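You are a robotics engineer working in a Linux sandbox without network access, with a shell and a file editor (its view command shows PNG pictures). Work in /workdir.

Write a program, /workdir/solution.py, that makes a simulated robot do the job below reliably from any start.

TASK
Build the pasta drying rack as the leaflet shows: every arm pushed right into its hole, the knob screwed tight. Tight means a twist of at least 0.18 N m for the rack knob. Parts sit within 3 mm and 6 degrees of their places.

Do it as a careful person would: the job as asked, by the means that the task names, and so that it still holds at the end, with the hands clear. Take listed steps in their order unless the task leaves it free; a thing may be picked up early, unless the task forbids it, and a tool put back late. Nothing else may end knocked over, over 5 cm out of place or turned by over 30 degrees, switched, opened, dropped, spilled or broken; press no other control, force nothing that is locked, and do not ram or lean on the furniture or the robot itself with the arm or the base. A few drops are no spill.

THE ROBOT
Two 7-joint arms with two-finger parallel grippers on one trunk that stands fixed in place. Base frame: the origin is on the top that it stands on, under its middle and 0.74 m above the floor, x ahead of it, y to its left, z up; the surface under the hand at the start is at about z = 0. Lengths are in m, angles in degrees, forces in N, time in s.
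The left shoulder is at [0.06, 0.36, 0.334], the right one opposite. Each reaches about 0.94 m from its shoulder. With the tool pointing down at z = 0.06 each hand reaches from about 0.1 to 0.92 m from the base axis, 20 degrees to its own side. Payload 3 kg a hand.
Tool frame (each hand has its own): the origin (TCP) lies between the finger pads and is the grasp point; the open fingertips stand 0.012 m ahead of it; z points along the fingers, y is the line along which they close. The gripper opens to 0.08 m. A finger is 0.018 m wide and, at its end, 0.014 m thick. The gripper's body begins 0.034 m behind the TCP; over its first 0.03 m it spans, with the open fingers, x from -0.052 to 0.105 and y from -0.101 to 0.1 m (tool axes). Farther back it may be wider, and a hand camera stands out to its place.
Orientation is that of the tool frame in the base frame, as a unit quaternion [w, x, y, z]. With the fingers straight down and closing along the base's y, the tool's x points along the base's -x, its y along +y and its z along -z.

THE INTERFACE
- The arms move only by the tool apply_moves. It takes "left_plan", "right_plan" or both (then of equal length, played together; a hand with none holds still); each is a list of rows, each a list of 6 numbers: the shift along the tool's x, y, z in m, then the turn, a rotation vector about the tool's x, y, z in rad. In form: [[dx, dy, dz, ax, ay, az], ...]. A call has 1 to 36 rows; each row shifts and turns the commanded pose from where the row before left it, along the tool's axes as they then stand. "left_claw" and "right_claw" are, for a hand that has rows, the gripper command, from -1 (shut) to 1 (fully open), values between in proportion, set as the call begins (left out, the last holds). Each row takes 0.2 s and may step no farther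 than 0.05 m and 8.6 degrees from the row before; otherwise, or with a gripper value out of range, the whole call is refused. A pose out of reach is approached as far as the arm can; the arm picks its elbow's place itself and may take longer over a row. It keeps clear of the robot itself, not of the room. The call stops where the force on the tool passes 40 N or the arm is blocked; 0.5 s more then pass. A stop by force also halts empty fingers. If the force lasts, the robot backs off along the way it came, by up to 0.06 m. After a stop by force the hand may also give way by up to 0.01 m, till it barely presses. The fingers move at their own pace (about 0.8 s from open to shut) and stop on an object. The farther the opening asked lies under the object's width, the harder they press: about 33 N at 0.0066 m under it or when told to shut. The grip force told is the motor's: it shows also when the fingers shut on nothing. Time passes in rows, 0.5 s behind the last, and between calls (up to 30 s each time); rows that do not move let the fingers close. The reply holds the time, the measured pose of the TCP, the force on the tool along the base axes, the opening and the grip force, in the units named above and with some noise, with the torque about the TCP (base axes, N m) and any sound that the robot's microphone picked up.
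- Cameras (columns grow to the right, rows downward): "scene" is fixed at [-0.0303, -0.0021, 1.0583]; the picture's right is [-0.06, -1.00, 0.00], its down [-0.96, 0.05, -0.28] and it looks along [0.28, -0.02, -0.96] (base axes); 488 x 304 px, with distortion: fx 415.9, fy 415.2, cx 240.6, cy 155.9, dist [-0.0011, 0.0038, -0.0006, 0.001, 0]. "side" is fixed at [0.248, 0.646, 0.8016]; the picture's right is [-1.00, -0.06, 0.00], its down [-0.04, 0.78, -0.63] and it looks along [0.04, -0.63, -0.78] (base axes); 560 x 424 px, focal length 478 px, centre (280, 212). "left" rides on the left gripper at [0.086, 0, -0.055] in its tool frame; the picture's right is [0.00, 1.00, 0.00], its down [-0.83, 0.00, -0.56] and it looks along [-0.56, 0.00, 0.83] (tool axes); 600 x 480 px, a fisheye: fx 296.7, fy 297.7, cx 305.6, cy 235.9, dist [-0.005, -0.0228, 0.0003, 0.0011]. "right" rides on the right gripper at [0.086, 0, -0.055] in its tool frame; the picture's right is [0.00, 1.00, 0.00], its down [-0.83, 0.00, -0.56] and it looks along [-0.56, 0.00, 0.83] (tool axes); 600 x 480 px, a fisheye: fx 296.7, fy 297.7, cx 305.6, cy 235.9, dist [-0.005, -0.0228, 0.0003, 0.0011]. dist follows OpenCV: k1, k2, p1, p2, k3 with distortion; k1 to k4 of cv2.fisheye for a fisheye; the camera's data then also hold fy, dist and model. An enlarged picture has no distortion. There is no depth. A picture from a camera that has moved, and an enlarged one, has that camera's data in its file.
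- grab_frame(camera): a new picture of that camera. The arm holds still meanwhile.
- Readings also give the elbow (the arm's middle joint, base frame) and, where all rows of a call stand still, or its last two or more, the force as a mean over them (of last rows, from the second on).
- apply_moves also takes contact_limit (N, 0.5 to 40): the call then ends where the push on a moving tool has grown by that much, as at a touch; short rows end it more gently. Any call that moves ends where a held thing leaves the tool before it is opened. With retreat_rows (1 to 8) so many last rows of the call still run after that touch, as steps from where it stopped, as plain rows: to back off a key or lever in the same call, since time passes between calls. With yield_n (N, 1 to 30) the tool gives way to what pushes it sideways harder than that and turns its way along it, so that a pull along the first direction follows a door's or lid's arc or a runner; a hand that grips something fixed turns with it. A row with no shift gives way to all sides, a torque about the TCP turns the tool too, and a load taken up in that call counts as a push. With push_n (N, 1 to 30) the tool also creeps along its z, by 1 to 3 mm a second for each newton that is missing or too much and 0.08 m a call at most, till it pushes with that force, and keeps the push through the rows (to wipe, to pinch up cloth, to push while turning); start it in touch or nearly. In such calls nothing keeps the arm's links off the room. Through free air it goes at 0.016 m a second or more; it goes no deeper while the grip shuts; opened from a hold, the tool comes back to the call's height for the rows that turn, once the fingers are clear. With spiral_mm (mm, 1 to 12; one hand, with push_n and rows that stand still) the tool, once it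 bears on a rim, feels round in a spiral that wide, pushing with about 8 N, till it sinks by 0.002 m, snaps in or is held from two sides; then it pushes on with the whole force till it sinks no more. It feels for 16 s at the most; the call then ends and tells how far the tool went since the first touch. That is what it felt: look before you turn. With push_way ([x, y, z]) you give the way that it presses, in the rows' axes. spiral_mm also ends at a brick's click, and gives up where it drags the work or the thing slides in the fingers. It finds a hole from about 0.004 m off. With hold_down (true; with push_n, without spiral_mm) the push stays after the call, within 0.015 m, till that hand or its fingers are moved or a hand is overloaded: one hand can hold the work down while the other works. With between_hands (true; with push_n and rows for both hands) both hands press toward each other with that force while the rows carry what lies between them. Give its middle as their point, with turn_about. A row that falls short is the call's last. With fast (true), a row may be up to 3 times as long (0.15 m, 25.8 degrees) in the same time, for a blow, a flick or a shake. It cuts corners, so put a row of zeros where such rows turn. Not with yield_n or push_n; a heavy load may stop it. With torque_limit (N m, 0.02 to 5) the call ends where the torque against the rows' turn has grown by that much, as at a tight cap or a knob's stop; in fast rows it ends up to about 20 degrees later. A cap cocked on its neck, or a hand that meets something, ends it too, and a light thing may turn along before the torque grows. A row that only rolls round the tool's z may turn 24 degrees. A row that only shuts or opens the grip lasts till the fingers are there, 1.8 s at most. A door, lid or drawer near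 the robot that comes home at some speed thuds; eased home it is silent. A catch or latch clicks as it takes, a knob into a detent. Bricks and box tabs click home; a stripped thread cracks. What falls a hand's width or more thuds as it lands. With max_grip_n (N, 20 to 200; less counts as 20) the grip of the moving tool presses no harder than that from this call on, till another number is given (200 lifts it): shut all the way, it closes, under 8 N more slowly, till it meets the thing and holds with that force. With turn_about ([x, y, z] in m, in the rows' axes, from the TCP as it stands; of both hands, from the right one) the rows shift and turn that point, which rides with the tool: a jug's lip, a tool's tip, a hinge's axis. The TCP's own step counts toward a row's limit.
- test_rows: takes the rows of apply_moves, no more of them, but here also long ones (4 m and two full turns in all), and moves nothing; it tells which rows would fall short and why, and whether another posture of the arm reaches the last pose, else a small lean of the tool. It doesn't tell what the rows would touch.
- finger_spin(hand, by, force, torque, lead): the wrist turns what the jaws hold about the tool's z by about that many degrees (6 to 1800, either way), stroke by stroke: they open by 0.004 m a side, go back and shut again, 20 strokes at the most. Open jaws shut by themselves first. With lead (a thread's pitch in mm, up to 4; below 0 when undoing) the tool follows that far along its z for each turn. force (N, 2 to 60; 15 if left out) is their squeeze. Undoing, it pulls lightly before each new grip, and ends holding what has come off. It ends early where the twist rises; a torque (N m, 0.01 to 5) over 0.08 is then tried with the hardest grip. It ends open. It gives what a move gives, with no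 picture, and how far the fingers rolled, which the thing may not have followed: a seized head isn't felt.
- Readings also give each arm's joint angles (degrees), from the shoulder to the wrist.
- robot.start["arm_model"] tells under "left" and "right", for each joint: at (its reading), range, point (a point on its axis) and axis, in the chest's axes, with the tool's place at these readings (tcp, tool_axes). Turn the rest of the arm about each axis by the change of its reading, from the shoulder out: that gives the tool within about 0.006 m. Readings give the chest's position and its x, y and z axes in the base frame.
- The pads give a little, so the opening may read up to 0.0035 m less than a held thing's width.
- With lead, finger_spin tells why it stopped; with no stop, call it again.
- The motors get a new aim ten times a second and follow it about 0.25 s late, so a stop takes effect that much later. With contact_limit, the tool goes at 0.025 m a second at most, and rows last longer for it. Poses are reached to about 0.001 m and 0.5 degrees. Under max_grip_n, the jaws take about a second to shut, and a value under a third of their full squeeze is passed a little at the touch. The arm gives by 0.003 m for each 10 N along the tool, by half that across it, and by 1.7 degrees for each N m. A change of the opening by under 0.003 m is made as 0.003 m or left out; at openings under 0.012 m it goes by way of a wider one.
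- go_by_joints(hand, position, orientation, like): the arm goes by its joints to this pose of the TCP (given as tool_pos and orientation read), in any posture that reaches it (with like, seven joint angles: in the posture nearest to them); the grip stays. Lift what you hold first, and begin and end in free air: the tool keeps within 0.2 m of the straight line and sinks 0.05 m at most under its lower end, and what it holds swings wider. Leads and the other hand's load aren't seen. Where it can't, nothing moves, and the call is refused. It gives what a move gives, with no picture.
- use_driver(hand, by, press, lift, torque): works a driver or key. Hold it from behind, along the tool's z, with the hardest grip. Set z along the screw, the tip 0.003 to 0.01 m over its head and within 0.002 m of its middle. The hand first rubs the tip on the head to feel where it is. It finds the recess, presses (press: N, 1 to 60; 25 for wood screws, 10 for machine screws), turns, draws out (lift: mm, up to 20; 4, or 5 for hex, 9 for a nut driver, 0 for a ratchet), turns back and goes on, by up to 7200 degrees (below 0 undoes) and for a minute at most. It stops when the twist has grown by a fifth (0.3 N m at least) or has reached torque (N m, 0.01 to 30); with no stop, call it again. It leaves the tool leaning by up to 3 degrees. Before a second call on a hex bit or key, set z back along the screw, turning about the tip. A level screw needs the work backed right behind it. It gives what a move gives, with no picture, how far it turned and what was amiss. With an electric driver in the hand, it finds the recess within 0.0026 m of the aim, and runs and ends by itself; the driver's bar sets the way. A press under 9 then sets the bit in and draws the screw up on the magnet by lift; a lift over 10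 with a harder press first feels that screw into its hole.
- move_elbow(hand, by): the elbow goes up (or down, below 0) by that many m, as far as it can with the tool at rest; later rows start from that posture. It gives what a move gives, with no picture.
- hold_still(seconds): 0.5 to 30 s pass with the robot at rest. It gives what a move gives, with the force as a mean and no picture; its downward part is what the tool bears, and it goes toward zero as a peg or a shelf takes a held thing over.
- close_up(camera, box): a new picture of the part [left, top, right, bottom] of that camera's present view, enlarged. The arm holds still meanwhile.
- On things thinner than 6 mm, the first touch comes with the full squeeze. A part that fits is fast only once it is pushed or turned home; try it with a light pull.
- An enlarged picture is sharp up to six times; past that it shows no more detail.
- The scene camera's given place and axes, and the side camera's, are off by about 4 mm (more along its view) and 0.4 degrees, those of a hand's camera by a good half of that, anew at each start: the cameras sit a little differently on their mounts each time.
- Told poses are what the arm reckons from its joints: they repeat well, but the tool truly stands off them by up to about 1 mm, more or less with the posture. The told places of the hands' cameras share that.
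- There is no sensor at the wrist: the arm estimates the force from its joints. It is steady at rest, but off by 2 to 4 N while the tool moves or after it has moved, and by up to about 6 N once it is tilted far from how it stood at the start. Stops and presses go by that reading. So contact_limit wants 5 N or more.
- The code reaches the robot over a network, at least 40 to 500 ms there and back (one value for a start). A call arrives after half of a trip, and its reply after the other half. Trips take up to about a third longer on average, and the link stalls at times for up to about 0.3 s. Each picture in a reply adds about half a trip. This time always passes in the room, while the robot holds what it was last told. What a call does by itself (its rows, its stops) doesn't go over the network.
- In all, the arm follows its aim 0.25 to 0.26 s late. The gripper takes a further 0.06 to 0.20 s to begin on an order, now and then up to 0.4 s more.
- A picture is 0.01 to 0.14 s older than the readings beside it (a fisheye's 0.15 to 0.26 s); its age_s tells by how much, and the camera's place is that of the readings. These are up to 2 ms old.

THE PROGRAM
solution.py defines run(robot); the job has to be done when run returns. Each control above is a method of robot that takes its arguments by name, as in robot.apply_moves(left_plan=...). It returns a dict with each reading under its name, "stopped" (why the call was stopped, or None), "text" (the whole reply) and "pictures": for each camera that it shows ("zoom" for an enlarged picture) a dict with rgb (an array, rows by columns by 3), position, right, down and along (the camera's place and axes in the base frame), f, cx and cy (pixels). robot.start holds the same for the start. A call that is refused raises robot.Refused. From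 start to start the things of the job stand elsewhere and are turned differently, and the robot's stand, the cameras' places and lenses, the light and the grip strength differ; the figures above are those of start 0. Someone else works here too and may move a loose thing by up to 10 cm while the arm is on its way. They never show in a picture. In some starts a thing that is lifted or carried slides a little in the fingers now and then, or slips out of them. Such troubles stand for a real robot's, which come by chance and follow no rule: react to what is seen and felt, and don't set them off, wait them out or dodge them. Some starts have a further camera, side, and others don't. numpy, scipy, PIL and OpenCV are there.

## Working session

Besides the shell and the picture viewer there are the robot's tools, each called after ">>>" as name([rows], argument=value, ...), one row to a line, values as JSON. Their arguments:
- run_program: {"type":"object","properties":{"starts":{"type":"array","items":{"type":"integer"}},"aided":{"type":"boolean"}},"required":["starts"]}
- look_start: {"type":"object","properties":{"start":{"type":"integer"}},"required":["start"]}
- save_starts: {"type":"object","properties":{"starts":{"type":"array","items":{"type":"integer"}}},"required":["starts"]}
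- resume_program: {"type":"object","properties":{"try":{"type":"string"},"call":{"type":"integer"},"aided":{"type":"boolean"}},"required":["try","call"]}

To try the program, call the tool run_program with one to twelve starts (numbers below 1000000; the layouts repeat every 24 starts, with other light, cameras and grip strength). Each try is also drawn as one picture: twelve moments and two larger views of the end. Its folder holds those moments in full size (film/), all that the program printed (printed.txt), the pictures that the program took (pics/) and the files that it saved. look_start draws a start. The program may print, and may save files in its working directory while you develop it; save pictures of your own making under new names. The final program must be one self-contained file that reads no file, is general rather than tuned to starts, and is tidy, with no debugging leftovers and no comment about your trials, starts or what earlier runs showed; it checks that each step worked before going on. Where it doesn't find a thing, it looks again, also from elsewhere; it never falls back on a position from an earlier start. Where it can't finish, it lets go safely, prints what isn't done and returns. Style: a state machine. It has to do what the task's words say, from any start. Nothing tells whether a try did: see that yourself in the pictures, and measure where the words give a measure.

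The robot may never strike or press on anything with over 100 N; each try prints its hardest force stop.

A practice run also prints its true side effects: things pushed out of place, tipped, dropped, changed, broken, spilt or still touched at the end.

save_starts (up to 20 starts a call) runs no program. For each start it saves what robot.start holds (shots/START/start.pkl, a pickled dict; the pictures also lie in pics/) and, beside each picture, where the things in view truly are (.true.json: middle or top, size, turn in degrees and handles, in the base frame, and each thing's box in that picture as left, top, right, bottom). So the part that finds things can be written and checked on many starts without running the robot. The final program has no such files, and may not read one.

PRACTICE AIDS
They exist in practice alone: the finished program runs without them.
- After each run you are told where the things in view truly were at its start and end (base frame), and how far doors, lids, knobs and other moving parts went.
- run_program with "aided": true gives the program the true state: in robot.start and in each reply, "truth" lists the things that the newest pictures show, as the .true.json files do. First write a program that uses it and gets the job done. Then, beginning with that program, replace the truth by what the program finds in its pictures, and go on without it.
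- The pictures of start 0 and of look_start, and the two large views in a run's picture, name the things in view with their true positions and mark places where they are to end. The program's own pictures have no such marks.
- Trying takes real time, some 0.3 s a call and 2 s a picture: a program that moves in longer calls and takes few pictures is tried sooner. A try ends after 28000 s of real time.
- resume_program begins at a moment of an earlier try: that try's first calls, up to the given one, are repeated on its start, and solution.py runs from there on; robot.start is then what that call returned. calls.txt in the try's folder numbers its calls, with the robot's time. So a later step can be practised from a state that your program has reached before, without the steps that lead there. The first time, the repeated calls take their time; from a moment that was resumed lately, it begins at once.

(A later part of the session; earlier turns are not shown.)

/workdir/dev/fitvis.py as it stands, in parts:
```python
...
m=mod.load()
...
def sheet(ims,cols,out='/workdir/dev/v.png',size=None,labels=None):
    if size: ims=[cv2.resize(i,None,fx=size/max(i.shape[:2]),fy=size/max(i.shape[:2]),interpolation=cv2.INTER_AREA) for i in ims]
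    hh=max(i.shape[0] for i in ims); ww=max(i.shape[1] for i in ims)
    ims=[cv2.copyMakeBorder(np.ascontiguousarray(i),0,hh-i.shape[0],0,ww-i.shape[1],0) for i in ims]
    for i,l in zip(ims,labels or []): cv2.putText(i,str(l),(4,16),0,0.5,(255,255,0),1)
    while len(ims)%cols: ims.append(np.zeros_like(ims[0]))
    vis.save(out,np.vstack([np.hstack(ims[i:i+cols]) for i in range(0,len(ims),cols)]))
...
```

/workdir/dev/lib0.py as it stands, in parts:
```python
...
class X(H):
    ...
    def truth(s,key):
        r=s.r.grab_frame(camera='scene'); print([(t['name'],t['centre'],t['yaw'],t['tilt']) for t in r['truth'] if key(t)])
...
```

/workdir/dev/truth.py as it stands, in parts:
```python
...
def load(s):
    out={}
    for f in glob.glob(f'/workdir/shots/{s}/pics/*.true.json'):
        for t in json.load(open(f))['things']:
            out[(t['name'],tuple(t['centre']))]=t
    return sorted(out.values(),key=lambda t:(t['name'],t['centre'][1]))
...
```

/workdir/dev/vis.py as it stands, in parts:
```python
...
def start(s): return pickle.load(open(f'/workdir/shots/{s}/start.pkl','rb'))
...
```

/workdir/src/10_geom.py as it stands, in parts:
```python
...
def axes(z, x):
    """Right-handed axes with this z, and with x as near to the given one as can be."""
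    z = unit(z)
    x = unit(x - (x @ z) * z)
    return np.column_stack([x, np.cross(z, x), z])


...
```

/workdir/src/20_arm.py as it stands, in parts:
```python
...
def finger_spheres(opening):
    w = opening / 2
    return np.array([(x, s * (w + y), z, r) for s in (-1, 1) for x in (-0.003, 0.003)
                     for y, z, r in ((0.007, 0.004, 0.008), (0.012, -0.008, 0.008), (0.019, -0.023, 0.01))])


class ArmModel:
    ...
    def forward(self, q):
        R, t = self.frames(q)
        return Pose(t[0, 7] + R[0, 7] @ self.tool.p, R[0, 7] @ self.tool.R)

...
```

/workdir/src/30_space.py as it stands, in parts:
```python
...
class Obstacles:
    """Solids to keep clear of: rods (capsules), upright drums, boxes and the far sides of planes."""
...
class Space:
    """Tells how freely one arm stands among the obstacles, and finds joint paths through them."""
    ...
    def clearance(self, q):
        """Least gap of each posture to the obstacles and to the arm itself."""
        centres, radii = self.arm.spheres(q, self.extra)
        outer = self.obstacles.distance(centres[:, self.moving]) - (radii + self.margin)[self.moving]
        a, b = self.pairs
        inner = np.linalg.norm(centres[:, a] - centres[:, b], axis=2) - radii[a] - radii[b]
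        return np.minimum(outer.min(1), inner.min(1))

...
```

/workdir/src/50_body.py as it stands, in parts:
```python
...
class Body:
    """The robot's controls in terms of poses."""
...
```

```bash
cd /workdir && cat src/46_kit.py src/48_find.py src/50_body.py
```

```text
# ---------------------------------------------------------------- the kit


class Kind:
    """A kind of part: its shape, the height along its axis where it is best gripped, and its side holes' twist."""

    def __init__(self, name, shape, grip_height=0.0, twist=None):
        self.name, self.shape, self.grip_height, self.twist = name, shape, grip_height, twist
        self.rough = shape if twist is None else hub_shape()
        self.radius, self.half = shape.radius, shape.top


GREEN, WHITE, RED = HUBS = [Kind(f"{colour} hub", hub_shape(twist), 0.006, twist) for colour, twist in
                            (("green", 0.0), ("white", np.radians(30)), ("red", np.radians(60)))]
SPACER = Kind("spacer", spacer_shape(), 0.004)
KNOB = Kind("knob", knob_shape(), 0.0055)
ARM = Kind("arm", dowel_shape())
STAND = stand_shape()
STACK = [GREEN, SPACER, WHITE, SPACER, RED, KNOB]
SEATED = HUB_RADIUS - HOLE_DEPTH + DOWEL_LENGTH / 2


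class Part:
    """A part and where it is; its z is its axis."""

    def __init__(self, kind, pose, quality=1.0):
        self.kind, self.pose, self.quality = kind, pose, quality

    def solids(self):
        if self.kind is ARM:
            reach = (ARM.half - 0.003) * self.pose.z
            return Obstacles(rods=[(self.pose.p - reach, self.pose.p + reach, ARM.radius)])
        return Obstacles(drums=[(self.pose, self.kind.radius, self.kind.half)])

    def spheres(self):
        """Spheres (x, y, z, radius) that cover the part."""
        kind = self.kind
        if kind is ARM:
            points, radius = np.linspace(-1, 1, 13)[:, None] * (kind.half - 0.004) * UP, 0.0075
        else:
            radius = min(kind.half, 0.011)
            points = np.vstack([ring(kind.radius - radius, z, 6)[0] for z in {radius - kind.half, kind.half - radius}])
        return np.column_stack([self.pose(points), np.full(len(points), radius)])

    def extent(self, margin=0.0):
        """Points that span the part."""
        spheres = self.spheres()
        return np.vstack([ball(sphere[:3], sphere[3] + margin) for sphere in spheres])

    def overlaps(self, other):
        spheres = self.spheres()
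        return bool((other.solids().distance(spheres[:, :3]) < spheres[:, 3] - 0.006).any())

    @property
    def tilt(self):
        return between(self.pose.z, UP)


class Rack:
    """The stand with so many parts of the stack on its post, and the holes (level, number) that have their arms."""

    def __init__(self, pose, height=0, filled=()):
        self.pose, self.height, self.filled = pose, height, set(filled)

    def seat(self, level):
        below = sum(2 * kind.half for kind in STACK[:level])
        return self.pose * Pose((SEAT_HEIGHT + below + STACK[level].half) * UP)

    def arm(self, hole):
        """The pose of the arm in a hole, its z outward."""
        level, number = hole
        outward = heading(STACK[level].twist + number * np.pi / 2)
        return self.seat(level) * Pose(SEATED * outward, axes(outward, UP))

    def holes(self, below=len(STACK)):
        return [(level, number) for level in range(below) if STACK[level] in HUBS for number in range(4)]

    def open_holes(self):
        return [hole for hole in self.holes(self.height) if hole not in self.filled]

    def before(self, level):
        """The rack as it will be when that level is to go on."""
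        return Rack(self.pose, level, self.holes(level))

    def needs(self):
        return STACK[self.height:] + [ARM] * (len(self.holes()) - len(self.filled))

    def solids(self, bare=False, leave_out=None):
        """The rack's solids; bare leaves out the stand itself."""
        pose, solids = self.pose, Obstacles()
        if not bare:
            solids = Obstacles(rods=[(pose(SEAT_HEIGHT * UP), pose((STUD_TOP - 0.005) * UP), 0.005)], drums=[
                (pose * Pose(BASE_HEIGHT / 2 * UP), BASE_RADIUS, BASE_HEIGHT / 2),
                (pose * Pose(SEAT_HEIGHT / 2 * UP), 0.018, SEAT_HEIGHT / 2)])
        for level in set(range(self.height)) - {leave_out}:
            solids += Part(STACK[level], self.seat(level)).solids()
        for hole in self.filled - {leave_out}:
            solids += Part(ARM, self.arm(hole).shifted(-0.002 * UP)).solids()
        return solids
# ---------------------------------------------------------------- finding things


def level_grid(low, high, pitch, height):
    """Points in a level plane; rows run along y and columns along x."""
    x, y = np.meshgrid(np.arange(low[0], high[0], pitch), np.arange(low[1], high[1], pitch))
    return np.dstack([x, y, np.full_like(x, height)])


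def warmth(rgb):
    """How far a colour is from blue toward red, whatever its brightness; wood is warm."""
    return np.log((rgb[..., 0] + 4.0) / (rgb[..., 2] + 4.0))


def greenness(rgb):
    return np.log((rgb[..., 1] + 4.0) / (rgb[..., 0] + 4.0))


def colour_at(picture, points):
    """The middle colour of those of the points that the picture frames."""
    pixels = picture.project(points)
    return np.median(sample(picture.rgb, np.clip(pixels, 0, picture.size - 1)[None])[0], axis=0)


class Room:
    """The tabletop's extent, and the walls and the leaflet that stand where it ends."""

    PITCH = 0.01

    def __init__(self, pictures):
        grid = level_grid((0.15, -1.1), (1.0, 0.6), self.PITCH, 0.0)
        table = np.zeros(grid.shape[:2], bool)
        for picture in pictures:
            seen = picture.shows(grid.reshape(-1, 3)).reshape(table.shape)
            tone = warmth(sample(smooth(picture.rgb.astype(np.float32), 1), picture.project(grid)))
            near = tone[seen & (grid[..., 0] < 0.55) & (np.abs(grid[..., 1]) < 0.4)]
            grey, wood = np.percentile(near, [20, 75])
            table |= seen & (tone > wood - 0.25)
        table = cv2.morphologyEx(table.astype(np.uint8), cv2.MORPH_OPEN, np.ones((3, 3))) > 0
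        x, y = grid[0, :, 0], grid[:, 0, 1]
        reach = np.where(table, x, -np.inf).max(1)
        along = np.convolve(table.sum(1) >= 8, np.ones(5), "same") > 2.5
        self.right = y[along].min() - self.PITCH / 2
        self.front = np.percentile(reach[along], 75) + self.PITCH / 2
        short = along & (reach < self.front - 0.1) & (reach > self.front - 0.3)
        count, labels = cv2.connectedComponents(short.astype(np.uint8)[None])
        widest = labels[0] == 1 + np.argmax(np.bincount(labels[0], minlength=2)[1:])
        self.solids = Obstacles(planes=[(UP, 0.0), (-heading(0), -self.front), (heading(np.pi / 2), self.right)])
        self.solids += self._overhang(0.25, 0.72) + self._overhang(0.12, 0.58) + POLE
        self.leaflet = None
        if widest.sum() * self.PITCH > 0.1:
            self.leaflet = (np.median(reach[widest]), y[widest].min() - 0.02, y[widest].max() + 0.02)
            self.solids += self._easel(*self.leaflet)

    def _overhang(self, depth, height):
        """Space by the front wall that is kept free for a shelf."""
        return Obstacles(boxes=[(Pose((self.front, 0, height + 0.5)), np.array([depth, 2, 0.5]))])

    def _easel(self, foot, right, left):
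        slope = np.array([self.front - 0.05 - foot, 0, LEAFLET_HEIGHT])
        turn = axes(slope, heading(0))
        middle = np.array([foot, (right + left) / 2, 0]) + slope / 2 + 0.1 * turn[:, 0]
        return Obstacles(boxes=[(Pose(middle, turn), np.array([0.1, (left - right) / 2, np.linalg.norm(slope) / 2]))])

    def holds(self, points):
        """Which of the points lie over the open table."""
        return self.solids.distance(points * (1, 1, 0) + 0.02 * UP) > 0.005


class Overhead:
    """A picture redrawn as the table would look from straight above, in which shapes are sought by their outlines."""

    HEIGHT = 0.022

    def __init__(self, picture, room, pitch=0.001):
        self.picture, self.pitch = picture, pitch
        coarse = level_grid((-0.15, -1.0), (0.8, 0.8), 0.01, self.HEIGHT).reshape(-1, 3)
        coarse = coarse[room.holds(coarse) & (unit(picture.frame.p - coarse)[:, 2] > 0.6)]
        coarse = coarse[picture.shows(coarse)]
        self.empty = len(coarse) < 10
        if self.empty:
            return
        low = coarse.min(0)[:2] - 0.02
        self.grid = level_grid(low, coarse.max(0)[:2] + 0.02, pitch, self.HEIGHT)
        marks = np.zeros(self.grid.shape[:2], np.uint8)
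        marks[tuple(np.round((coarse[:, :2] - low) / pitch).astype(int).T[::-1])] = 1
        self.seen = (cv2.dilate(marks, np.ones((int(0.011 / pitch) + 1,) * 2)) > 0) & picture.frames(self.grid)
        self.rgb = sample(smooth(picture.rgb.astype(np.float32), 0.6), picture.project(self.grid))
        field = Edges(self.rgb, 0.9).field(1.5) * self.seen[..., None]
        self.field = field / np.maximum(np.linalg.norm(field, axis=2, keepdims=True), 1)

    def guesses(self, shape, rests, count, least=0.25):
        """The likeliest poses of a shape that lies in one of these ways."""
        if self.empty:
            return []
        scores, heights = [], []
        for rest in rests:
            points, tangents = shape.outline(rest.inverse()(5 * UP + 0.01))
            points, tangents = rest(points), tangents @ rest.R.T
            low = points[:, 2] < rest.p[2] + 0.03
            points, normals = points[low], doubled(unit(np.cross(tangents[low], UP)[:, :2]))
            cells = np.round(points[:, 1::-1] / self.pitch).astype(int)
            half = np.abs(cells).max(0)
            kernel = np.zeros((*(2 * half + 1), 2), np.float32)
            np.add.at(kernel, tuple((cells + half).T), normals / len(points))
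            scores.append(sum(cv2.filter2D(self.field[..., k], -1, kernel[..., k], borderType=cv2.BORDER_CONSTANT)
                              for k in range(2)))
            heights.append(points[:, 2].mean())
        which, best = np.argmax(scores, 0), np.max(scores, 0) * self.seen
        peak = (best >= cv2.dilate(best, np.ones((17, 17)))) & (best > least)
        eye, out = self.picture.frame.p, []
        for row, column in np.argwhere(peak)[np.argsort(-best[peak])][:count]:
            k = which[row, column]
            place = eye + (self.grid[row, column] - eye) * (eye[2] - heights[k]) / (eye[2] - self.HEIGHT)
            out.append((best[row, column], rests[k].shifted(flat(place))))
        return out


def leaning(height, tilt, count, period=2 * np.pi):
    """Poses at this height whose axes lean by the tilt, all round."""
    return [Pose(height * UP, rot(tilt * heading(angle))) for angle in np.arange(count) * period / count]
# ---------------------------------------------------------------- the robot


class Setback(Exception):
    """A step did not work; the state machine looks again and retries."""


class Body:
    """The robot's controls in terms of poses."""

    def __init__(self, robot):
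        self.robot, self.reading = robot, robot.start
        chest = Pose(robot.start["chest position"], np.array(robot.start["chest axes"]).T)
        self.arms = {hand: ArmModel(robot.start["arm_model"][hand], chest) for hand in HANDS}
        self.lens = {name: Picture(data) for name, data in robot.start["pictures"].items()}
        self.mount = {hand: self.pose(hand).inverse() * self.lens[hand].told for hand in HANDS}
        self.correction = {name: Pose() for name in self.lens}

    def pose(self, hand):
        w, x, y, z = self.reading[hand + "_orientation"]
        return Pose(self.reading[hand + "_tool_pos"], Rotation.from_quat([x, y, z, w]).as_matrix())

    def joints(self, hand):
        return np.radians(self.reading[hand + "_joint angles"])

    def opening(self, hand):
        return self.reading[hand + "_width"]

    def force(self, hand):
        return np.array(self.reading[hand + "_force"])

    def rest(self, seconds=0.5):
        self.reading = self.robot.hold_still(seconds=seconds)

    def swing(self, hand, q):
        """Goes by the joints to this posture."""
        pose = self.arms[hand].forward(q)
        x, y, z, w = Rotation.from_matrix(pose.R).as_quat()
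        self.reading = self.robot.go_by_joints(hand=hand, position=pose.p.tolist(), like=np.degrees(q).tolist(),
                                               orientation=[float(v) for v in (w, x, y, z)])
        return self.reading["stopped"]

    def glide(self, hand, goal, pace=0.035, opening=None, settle=0, **options):
        """Goes straight to a pose, at most pace in a row, and tells why it was stopped, if it was."""
        here = self.pose(hand)
        distance, angle = here.gap(goal)
        count = int(max(distance / pace, angle / 0.13)) + 1
        poses = [here.toward(goal, k / count) for k in range(count + 1)]
        steps = [a.inverse() * b for a, b in zip(poses, poses[1:])]
        rows = [[*step.p.tolist(), *rotvec(step.R).tolist()] for step in steps] + [[0.0] * 6] * settle
        if opening is not None:
            options[hand + "_claw"] = opening / 0.04 - 1
        for first in range(0, len(rows), 36):
            self.reading = self.robot.apply_moves(**{hand + "_plan": rows[first:first + 36]}, **options)
            if self.reading["stopped"]:
                break
        return self.reading["stopped"]

    def jaws(self, hand, opening, **options):
        """Sets the opening, with the arm at rest."""
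        self.reading = self.robot.apply_moves(**{hand + "_plan": [[0.0] * 6], hand + "_claw": opening / 0.04 - 1}, **options)

    def camera(self, name, tool=None):
        """A camera's frame; for a hand's camera, with the tool as it stands or at the given pose."""
        told = (tool or self.pose(name)) * self.mount[name] if name in HANDS else self.lens[name].told
        return told * self.correction[name]

    def look(self, name, points=None):
        """A picture from a camera, enlarged round the points if any are given."""
        lens = self.lens[name]
        if points is None and name in HANDS:
            return Picture(self.robot.grab_frame(camera=name)["pictures"][name], self.correction[name], self.solids(name))
        low, high = np.zeros(2), lens.size
        if points is not None:
            pixels = lens.project(points, self.camera(name))
            half = np.clip(np.ptp(pixels, axis=0).max() / 2, 50, lens.size.min() / 2)
            middle = np.clip((pixels.min(0) + pixels.max(0)) / 2, half, lens.size - half)
            low, high = middle - half, middle + half
        reply = self.robot.close_up(camera=name, box=[int(v) for v in (*low, *high)])
        return Picture(reply["pictures"]["zoom"], self.correction[name], self.solids(name))

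    def solids(self, camera=None):
        """The robot's own parts, as they may block the view of this camera."""
        balls, boxes = [], []
        for hand in HANDS:
            tool, arm = self.pose(hand), self.arms[hand]
            centres, radii = arm.spheres(self.joints(hand), finger_spheres(self.opening(hand)))
            keep = np.ones(len(radii), bool)
            if hand == camera:
                keep[len(arm.link):len(arm.link) + len(arm.hand)] = False
                boxes.append((tool * Pose((0, 0, -0.07)), np.array([0.0235, 0.102, 0.036])))
            balls += [(c, c, r) for c, r in zip(centres[0, keep], radii[keep])]
        return Obstacles(rods=balls, boxes=boxes)
```

```bash
cd /workdir && cat dev/build.sh dev/mod.py dev/fitvis.py dev/svy.py dev/truth.py dev/t_survey.py py; cat /tmp/t6.py
```

```text
#!/bin/bash
# build.sh [extra file]: joins src/ into solution.py
cd /workdir
python3 - "$@" <<'P'
import glob,sys
files=sorted(glob.glob('src/[0-8]*.py'))+(sys.argv[1:] or sorted(glob.glob('src/9*.py')))
parts=[open(f).read().strip('\n') for f in files]
out=parts[0]+'\n\n'+parts[1]+'\n\n\n'+'\n\n\n'.join(parts[2:])+'\n'
open('solution.py','w').write(out)
P
import glob,sys,types
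def load(pattern='/workdir/src/[0-8]*.py'):
    m=types.ModuleType('sol'); sys.modules['sol']=m
    for f in sorted(glob.glob(pattern)): exec(compile(open(f).read(),f,'exec'),m.__dict__)
    return m
import sys; sys.path.insert(0,'/workdir/dev')
import mod,vis,cv2,numpy as np,time
np.set_printoptions(precision=4,suppress=True,linewidth=200)
m=mod.load()
def pic(f,corr=None,bl=None): return m.Picture(vis.loadpic(f),corr,bl)
def draw(p,shape,pose,others=None,k=1.5,gain=None,im=None,col=None):
    if im is None:
        im=p.rgb.astype(np.float32)
        if gain: im=255*(im/255)**gain
        im=cv2.resize(im.astype(np.uint8),None,fx=k,fy=k,interpolation=cv2.INTER_CUBIC)
    t=m.Trace(p,shape,pose,np.eye(3),others)
    if len(t.points):
      miss,clear=p.edges.nearest(t.pixels,t.normals,2)
      for (u,v),a,c in zip(t.pixels,miss,clear):
        cv2.circle(im,(int(((u+.5)*k-.5)*16),int(((v+.5)*k-.5)*16)),20,col or ((0,255,255) if c>0.4 and abs(a)<1.5 else (255,0,255)),-1,cv2.LINE_AA,4)
    return im
def sheet(ims,cols,out='/workdir/dev/v.png',size=None,labels=None):
    if size: ims=[cv2.resize(i,None,fx=size/max(i.shape[:2]),fy=size/max(i.shape[:2]),interpolation=cv2.INTER_AREA) for i in ims]
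    hh=max(i.shape[0] for i in ims); ww=max(i.shape[1] for i in ims)
    ims=[cv2.copyMakeBorder(np.ascontiguousarray(i),0,hh-i.shape[0],0,ww-i.shape[1],0) for i in ims]
    for i,l in zip(ims,labels or []): cv2.putText(i,str(l),(4,16),0,0.5,(255,255,0),1)
    while len(ims)%cols: ims.append(np.zeros_like(ims[0]))
    vis.save(out,np.vstack([np.hstack(ims[i:i+cols]) for i in range(0,len(ims),cols)]))
def lines(p):
    L=p.edges.lines; a=np.arctan2(L[...,1],L[...,0]); s=np.linalg.norm(L,axis=2)
    return cv2.cvtColor(np.dstack([(a/np.pi*90)%180,0*a+160,s*255]).astype(np.uint8),cv2.COLOR_HSV2RGB)
def ang(pose): return np.degrees(m.rotvec(pose.R))
from fitvis import *
import pickle,glob,types
def load(s):
    f=sorted(glob.glob(f'/workdir/runs/*_start{s}/log.pkl'))
    f=[x for x in f if int(x.split('/')[3][:3]) in SURVEY][-1]
    D=pickle.load(open(f,'rb')); b=m.Body(types.SimpleNamespace(start=D['start'])); out=[]
    for l in D['log']:
        b.reading=l['reading']; data=dict(l['data'],rgb=cv2.imdecode(l['png'],1))
        p=m.Picture(data,None,b.solids(l['cam'])); p.kind=l['kind']; p.cam=l['cam']; p.cell=l['extra']; p.reading=l['reading']; out.append(p)
    return b,out
SURVEY=(16,17,18,19)
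import json,glob,sys
def load(s):
    out={}
    for f in glob.glob(f'/workdir/shots/{s}/pics/*.true.json'):
        for t in json.load(open(f))['things']:
            out[(t['name'],tuple(t['centre']))]=t
    return sorted(out.values(),key=lambda t:(t['name'],t['centre'][1]))
if __name__=='__main__':
  for s in range(24):
    print('---',s)
    T=load(s)
    for t in T:
        if t['name']!='rack arm': print('  ',t['name'],t['centre'],t['size'],t['yaw'],t['tilt'],t['foot_top_z'],{k:v for k,v in t.items() if k not in('name','centre','size','yaw','tilt','foot_top_z','box')})
    print('   arms',[(t['centre'][0],t['centre'][1],t['yaw']) for t in T if t['name']=='rack arm'])
def run(robot):
    import pickle
    b = Body(robot); d = np.radians; log = []
    def keep(kind, h, p, extra=None):
        log.append(dict(kind=kind, cam=h, data={k: v for k, v in p.data.items() if k != 'rgb'}, png=cv2.imencode('.png', p.rgb)[1], reading={k: v for k, v in b.reading.items() if k not in ('pictures', 'truth')}, extra=extra))
    S = [t for t in robot.start['truth'] if t['name'] == 'pasta rack stand']
    S = flat(S[0]['centre']) if S else np.array([0.3, -0.1, 0])
    side = dict(left=1, right=-1)
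    ready = {h: pointing_down((0.38, side[h] * 0.36, 0.42), 0) for h in HANDS}
    for h in HANDS:
        p = b.pose(h); b.glide(h, p.shifted(max(0, 0.35 - p.p[2]) * UP)); b.glide(h, ready[h], settle=2)
    cells = [np.array([x, y, 0.02]) for x in (0.1, 0.3, 0.5) for y in np.arange(-0.7, 0.6, 0.2)]
    offs = np.array([(x, y, 0) for x in np.linspace(-0.08, 0.08, 5) for y in np.linspace(-0.08, 0.08, 5)])
    unseen = np.ones((len(cells), 25), bool)
    def tiles(h):
        f = b.look(h); keep('fish', h, f)
        for i, c in enumerate(cells):
            pts = c + offs
            good = f.shows(pts) & (unit(f.frame.p - pts)[:, 2] > np.cos(d(36)))
            if (good & unseen[i]).sum() >= 3:
                keep('tile', h, b.look(h, c + offs * 2.1), c); unseen[i] &= ~good
    keep('scene', 'scene', b.look('scene'))
    for h in HANDS: tiles(h)
    for h in HANDS:
        f0 = bearing(S - b.arms[h].shoulder)
        for k, df in enumerate((0, -75, 75) if h == 'right' else (0, 75, -75)):
            print(h, b.glide(h, pointing_down(S + 0.36 * UP, f0 + d(df)), settle=3), np.degrees(b.joints(h)).round())
            keep('cal', h, b.look(h, np.vstack([ball(S + 0.02 * UP, 0.1), ball(S + 0.28 * UP, 0.015)])))
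        print(h, b.glide(h, pointing_down((0.28, side[h] * 0.13, 0.42), -side[h] * d(140)), settle=2), np.degrees(b.joints(h)).round())
        tiles(h)
        b.glide(h, ready[h])
    print(unseen.sum(1).reshape(3, -1))
    pickle.dump(dict(log=log, start={k: v for k, v in robot.start.items()}), open('log.pkl', 'wb'))
#!/bin/bash
cd /workdir; OMP_NUM_THREADS=1 OPENBLAS_NUM_THREADS=1 PYTHONPATH=/workdir/dev:$PYTHONPATH exec python3 "$@"
from svy import *
import truth
for s in (0,14):
    b,P=load(s); t=time.time()
    room=m.Room([p for p in P if p.kind=='fish' and abs(p.frame.x[1])>0.9]); print(room.front,room.right,room.leaflet,time.time()-t)
    T=truth.load(s)
    for i,p in enumerate(P):
        if p.kind!='tile' or i not in (3,6,12,13,16,23,24,35,37,5): continue
        t=time.time(); o=m.Overhead(p,room); t1=time.time()-t
        for name,shape,rests,sp in [('hub',m.RED.rough,m.leaning(.017,0,1),[.004,.004,.005,.12,.12,0]),('spacer',m.SPACER.shape,m.leaning(.015,0,1)+m.leaning(.017,.45,8),[.004,.004,.005,.15,.15,0]),('knob',m.KNOB.shape,m.leaning(.021,0,1),[.004,.004,.005,.05,.05,0]),('arm',m.ARM.shape,m.leaning(.02,np.pi/2,45,np.pi),[.006,.006,.007,.02,.02,.03])]:
            t=time.time(); G=o.guesses(shape,rests,10 if name=='arm' else 4); t2=time.time()-t; out=[]
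            for sc,g in G:
                F=m.Fit([p],shape,g,sp).search(480)
                near=min(T,key=lambda q:np.linalg.norm(np.array(q['centre'])[:2]-F.pose.p[:2])); e=F.pose.p-near['centre']
                out.append(f"{sc:.2f}/{F.quality:.2f}/{F.seen:.1f}"+(f"[{near['name'][-3:]} {e[0]*1e3:.0f},{e[1]*1e3:.0f},{e[2]*1e3:.0f}]" if np.linalg.norm(e[:2])<0.015 else f"({F.pose.p[0]:.2f},{F.pose.p[1]:.2f})"))
            if out: print(s,i,name,f'{t1:.2f} {t2:.2f} {time.time()-t-t2:.2f}',' '.join(out))
```

View /workdir/start0/pics/000_scene.png

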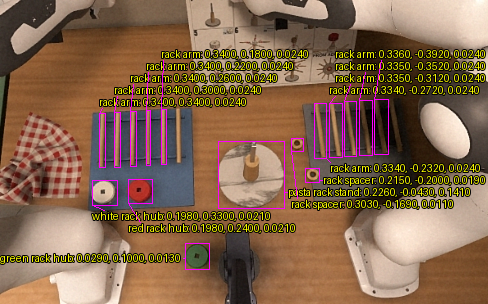

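View /workdir/start0/pics/000_side.png

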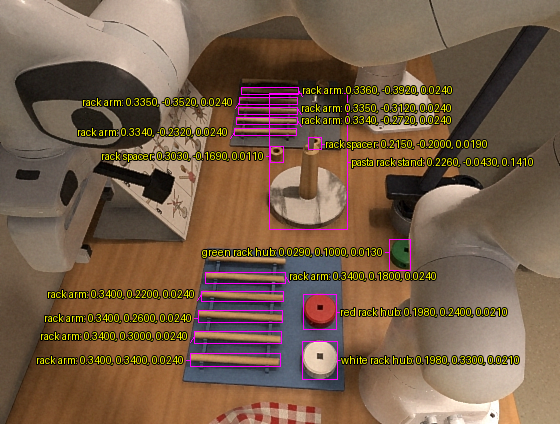

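```bash
cd /workdir && cat > /tmp/t7.py <<'E'
import truth,numpy as np
for s in range(24):
    T=truth.load(s); o=[]
    for t in T:
        if t['name']!='rack arm': o.append(f"{t['name'].replace('rack ','').replace('pasta ','')[:2]}({t['centre'][0]:.2f},{t['centre'][1]:.2f},{t['centre'][2]*1e3:.0f}"+(f",t{t['tilt']:.0f}" if t['tilt']>2 else '')+(f",y{t['yaw']:.0f}" if 'stand' in t['name'] else '')+')')
    A=np.array([t['centre'] for t in T if t['name']=='rack arm']); L=A[A[:,1]>0];R=A[A[:,1]<0]
    print(s,' '.join(o),f"L{len(L)}({L[:,0].mean():.2f},{L[:,1].min():.2f}) R{len(R)}({R[:,0].mean():.2f},{R[:,1].max():.2f})" if len(R) and len(L) else len(A))
E
./py /tmp/t7.py; cat runs/016_start0/printed.txt | head -20; ls runs/016_start0 shots/0 shots/0/pics
```

```text
0 gr(0.03,0.10,13) st(0.23,-0.04,141,y176) sp(0.21,-0.20,19) sp(0.30,-0.17,11) re(0.20,0.24,21) wh(0.20,0.33,21) L5(0.34,0.18) R5(0.33,-0.23)
1 gr(0.16,0.16,13) st(0.29,0.01,141,y-90) sp(0.31,-0.13,16,t21) sp(0.40,-0.11,11) re(0.21,0.35,21) wh(0.07,0.21,13) L5(0.39,0.23) R5(0.39,-0.17)
2 gr(0.20,0.03,20,t15) st(0.34,-0.16,141,y-168) sp(0.27,-0.46,19) sp(0.24,-0.38,19) re(0.05,0.18,13) wh(0.24,0.24,21) L5(0.39,0.08) R5(0.38,-0.32)
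3 gr(0.25,0.30,21) st(0.35,0.07,141,y91) sp(0.24,-0.16,19) sp(0.43,-0.08,15,t18) re(0.06,0.21,13) wh(0.19,0.40,19,t12) L5(0.39,0.28) R5(0.39,-0.12)
4 gr(0.23,0.03,21) st(0.29,-0.13,141,y-167) sp(0.35,-0.28,17,t31) sp(0.28,-0.27,11) re(0.11,0.11,13) wh(0.08,0.21,13) L5(0.39,0.08) R5(0.39,-0.33)
5 gr(0.06,0.13,13) st(0.33,-0.05,141,y-120) sp(0.26,-0.35,19) sp(0.22,-0.23,19) re(0.24,0.20,21) wh(0.25,0.33,21) L5(0.39,0.18) R5(0.37,-0.22)
6 gr(0.20,0.04,20,t15) st(0.35,-0.13,141,y-156) sp(0.21,-0.31,16,t23) sp(0.32,-0.30,17,t30) re(0.25,0.25,21) wh(0.15,0.22,13) L5(0.39,0.08) R5(0.39,-0.34)
7 gr(0.25,0.06,21) st(0.24,-0.11,141,y178) sp(0.40,-0.29,17,t32) sp(0.29,-0.26,11) re(0.11,0.05,13) wh(0.24,0.19,21) L5(0.40,0.08) R5(0.37,-0.33)
8 gr(0.15,0.06,20,t15) st(0.27,-0.14,141,y-113) sp(0.19,-0.43,19) sp(0.25,-0.29,17,t30) re(0.20,0.14,21) wh(0.20,0.23,21) L5(0.34,0.08) R5(0.33,-0.33)
9 gr(0.24,0.26,21) st(0.34,-0.04,141,y-92) sp(0.23,-0.31,19) sp(0.29,-0.17,11) re(0.24,0.36,21) wh(0.13,0.18,13) L5(0.39,0.18) R5(0.39,-0.23)
10 gr(0.25,0.19,21) st(0.25,-0.00,141,y-93) sp(0.25,-0.33,19) sp(0.23,-0.17,11) re(0.23,0.30,21) wh(0.10,0.15,13) L5(0.40,0.18) R5(0.39,-0.23)
11 gr(0.11,0.11,13) st(0.24,-0.10,141,y152) sp(0.22,-0.30,19) sp(0.41,-0.21,11) re(0.22,0.19,21) wh(0.25,0.28,21) L5(0.39,0.13) R5(0.39,-0.28)
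12 gr(0.14,0.20,13) st(0.29,-0.05,141,y-93) sp(0.24,-0.34,19) sp(0.25,-0.17,11) re(0.04,0.13,13) wh(0.25,0.33,21) L5(0.39,0.18) R5(0.40,-0.24)
13 gr(0.25,0.05,21) st(0.22,-0.14,141,y-69) sp(0.22,-0.35,19) sp(0.23,-0.29,17,t29) re(0.20,0.13,19,t13) wh(0.25,0.23,21) L5(0.39,0.08) R5(0.39,-0.33)
14 gr(0.12,-0.08,13) st(0.25,-0.27,141,y-80) sp(0.23,-0.52,19) sp(0.28,-0.52,19) re(0.11,0.10,13) wh(0.25,0.13,21) L4(0.39,0.02) R6(0.39,-0.02)
15 gr(0.15,0.04,13) st(0.25,-0.13,141,y162) sp(0.26,-0.37,19) sp(0.25,-0.31,19) re(0.25,0.08,21) wh(0.09,0.18,13) L5(0.39,0.08) R5(0.38,-0.34)
16 gr(0.18,0.04,17,t9) st(0.29,-0.10,141,y180) sp(0.24,-0.42,19) sp(0.44,-0.27,15,t20) re(0.08,0.17,13) wh(0.25,0.23,21) L5(0.39,0.08) R5(0.38,-0.32)
17 gr(0.25,0.25,21) st(0.28,0.08,141,y-169) sp(0.23,-0.14,19) sp(0.24,-0.07,11) re(0.10,0.20,13) wh(0.25,0.43,21) L5(0.39,0.28) R5(0.39,-0.12)
18 gr(0.20,0.15,19,t13) st(0.22,0.00,141,y86) sp(0.24,-0.26,19) sp(0.43,-0.13,16,t22) re(0.25,0.29,21) wh(0.12,0.17,13) L5(0.39,0.23) R5(0.38,-0.17)
19 gr(0.15,0.13,13) st(0.29,-0.02,141,y-179) sp(0.25,-0.23,19) sp(0.36,-0.19,16,t28) re(0.25,0.24,21) wh(0.25,0.33,21) L5(0.39,0.18) R5(0.40,-0.23)
20 gr(0.13,0.04,13) st(0.31,-0.12,141,y-86) sp(0.26,-0.37,19) sp(0.24,-0.27,11) re(0.09,0.18,13) wh(0.25,0.06,21) L5(0.39,0.08) R5(0.39,-0.33)
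21 gr(0.13,0.03,13) st(0.31,-0.13,141,y-85) sp(0.28,-0.26,11) sp(0.45,-0.26,11) re(0.15,0.18,13) wh(0.25,0.23,21) L5(0.39,0.08) R5(0.39,-0.33)
22 gr(0.23,0.15,21) st(0.22,-0.05,141,y151) sp(0.23,-0.29,19) sp(0.39,-0.16,11) re(0.05,0.14,13) wh(0.25,0.35,21) L5(0.39,0.18) R5(0.40,-0.23)
23 gr(0.21,0.00,20,t14) st(0.23,-0.16,141,y172) sp(0.25,-0.40,19) sp(0.28,-0.30,19) re(0.12,0.10,13) wh(0.17,0.20,13) L5(0.39,0.08) R5(0.39,-0.33)
left None [ 36. -24.  29. 136.  12.  66. -10.]
left None [ 22. -28.  41. 136.  19.  67.  59.]
left None [ 48. -21.  18. 136.   7.  65. -81.]
left None [ 43. -44.   3. 145.   2.  79. -96.]
right None [ 45. -37.  15. 148.  10.  68.  -8.]
right None [ 30. -41.  28. 148.  19.  70.  58.]
right None [ 61. -35.   1. 148.   1.  68. -75.]
right None [ 58. -45.  -8. 145.  -6.  80. -87.]
[[25 22 10  3  3 10 22]
 [15  0  0  0  0  0  0]
 [22  2  0  5  3  0  2]]
runs/016_start0:
calls.txt
film
film.png
log.pkl
pics
printed.txt
solution.py

shots/0:
pics
start.pkl

shots/0/pics:
000_left.json
000_left.png
000_left.true.json
000_right.json
000_right.png
000_right.true.json
000_scene.json
000_scene.png
000_scene.true.json
000_side.json
000_side.png
000_side.true.json
```

```bash
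cd /workdir && cat > /tmp/t8.py <<'E'
from fitvis import *
ims=[cv2.imread(f'/workdir/shots/{s}/pics/000_scene.png')[...,::-1] for s in (14,13,23,7,3,17)]
sheet(ims,3,labels=(14,13,23,7,3,17))
import pickle,types
st=pickle.load(open('/workdir/shots/19/start.pkl','rb')); b=m.Body(types.SimpleNamespace(start=st))
sp=m.Space(b.arms['left'],m.Obstacles(planes=[(m.UP,-1)]),m.finger_spheres(0.03))
for q in ([72,0,-64,168,-45,3,53],[0,-20,0,135,0,60,0],[0,-40,0,170,0,60,0],[30,-60,0,160,0,80,0],[0,0,0,170,0,10,0]):
    q=np.radians(q); print(sp.clearance(q), b.arms['left'].forward(q).p, b.arms['left'].forward(q).z)
print(np.degrees(b.arms['left'].low),np.degrees(b.arms['left'].high)); print(np.degrees(b.arms['right'].low),np.degrees(b.arms['right'].high)); print(b.arms['left'].axes[0],b.arms['right'].axes[0])
b2,P=__import__('svy').load(0); print([ (p.kind,p.rgb.shape) for p in P[:6]], P[3].focal)
E
./py /tmp/t8.py
```

```text
[0.0376] [0.3894 0.2587 0.0961] [ 0.175   0.0128 -0.9845]
[0.1656] [0.518  0.3601 0.3731] [ 0.0871  0.     -0.9962]
[0.0719] [0.318  0.3601 0.2264] [-0.1737  0.     -0.9848]
[0.0996] [0.2748 0.2361 0.3711] [-0.  0. -1.]
[0.0719] [0.3785 0.3601 0.0791] [-0. -0. -1.]
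[-164.  -99. -164.    6. -164.  -33. -209.] [164.  99. 164. 174. 164. 179. 119.]
[-164.  -99. -164.    6. -164.  -33. -209.] [164.  99. 164. 174. 164. 179. 119.]
[ 0.  0. -1.] [0. 0. 1.]
[('scene', (308, 488, 3)), ('fish', (480, 600, 3)), ('tile', (600, 600, 3)), ('tile', (600, 600, 3)), ('tile', (600, 600, 3)), ('tile', (600, 600, 3))] [290.3 290.3]
```

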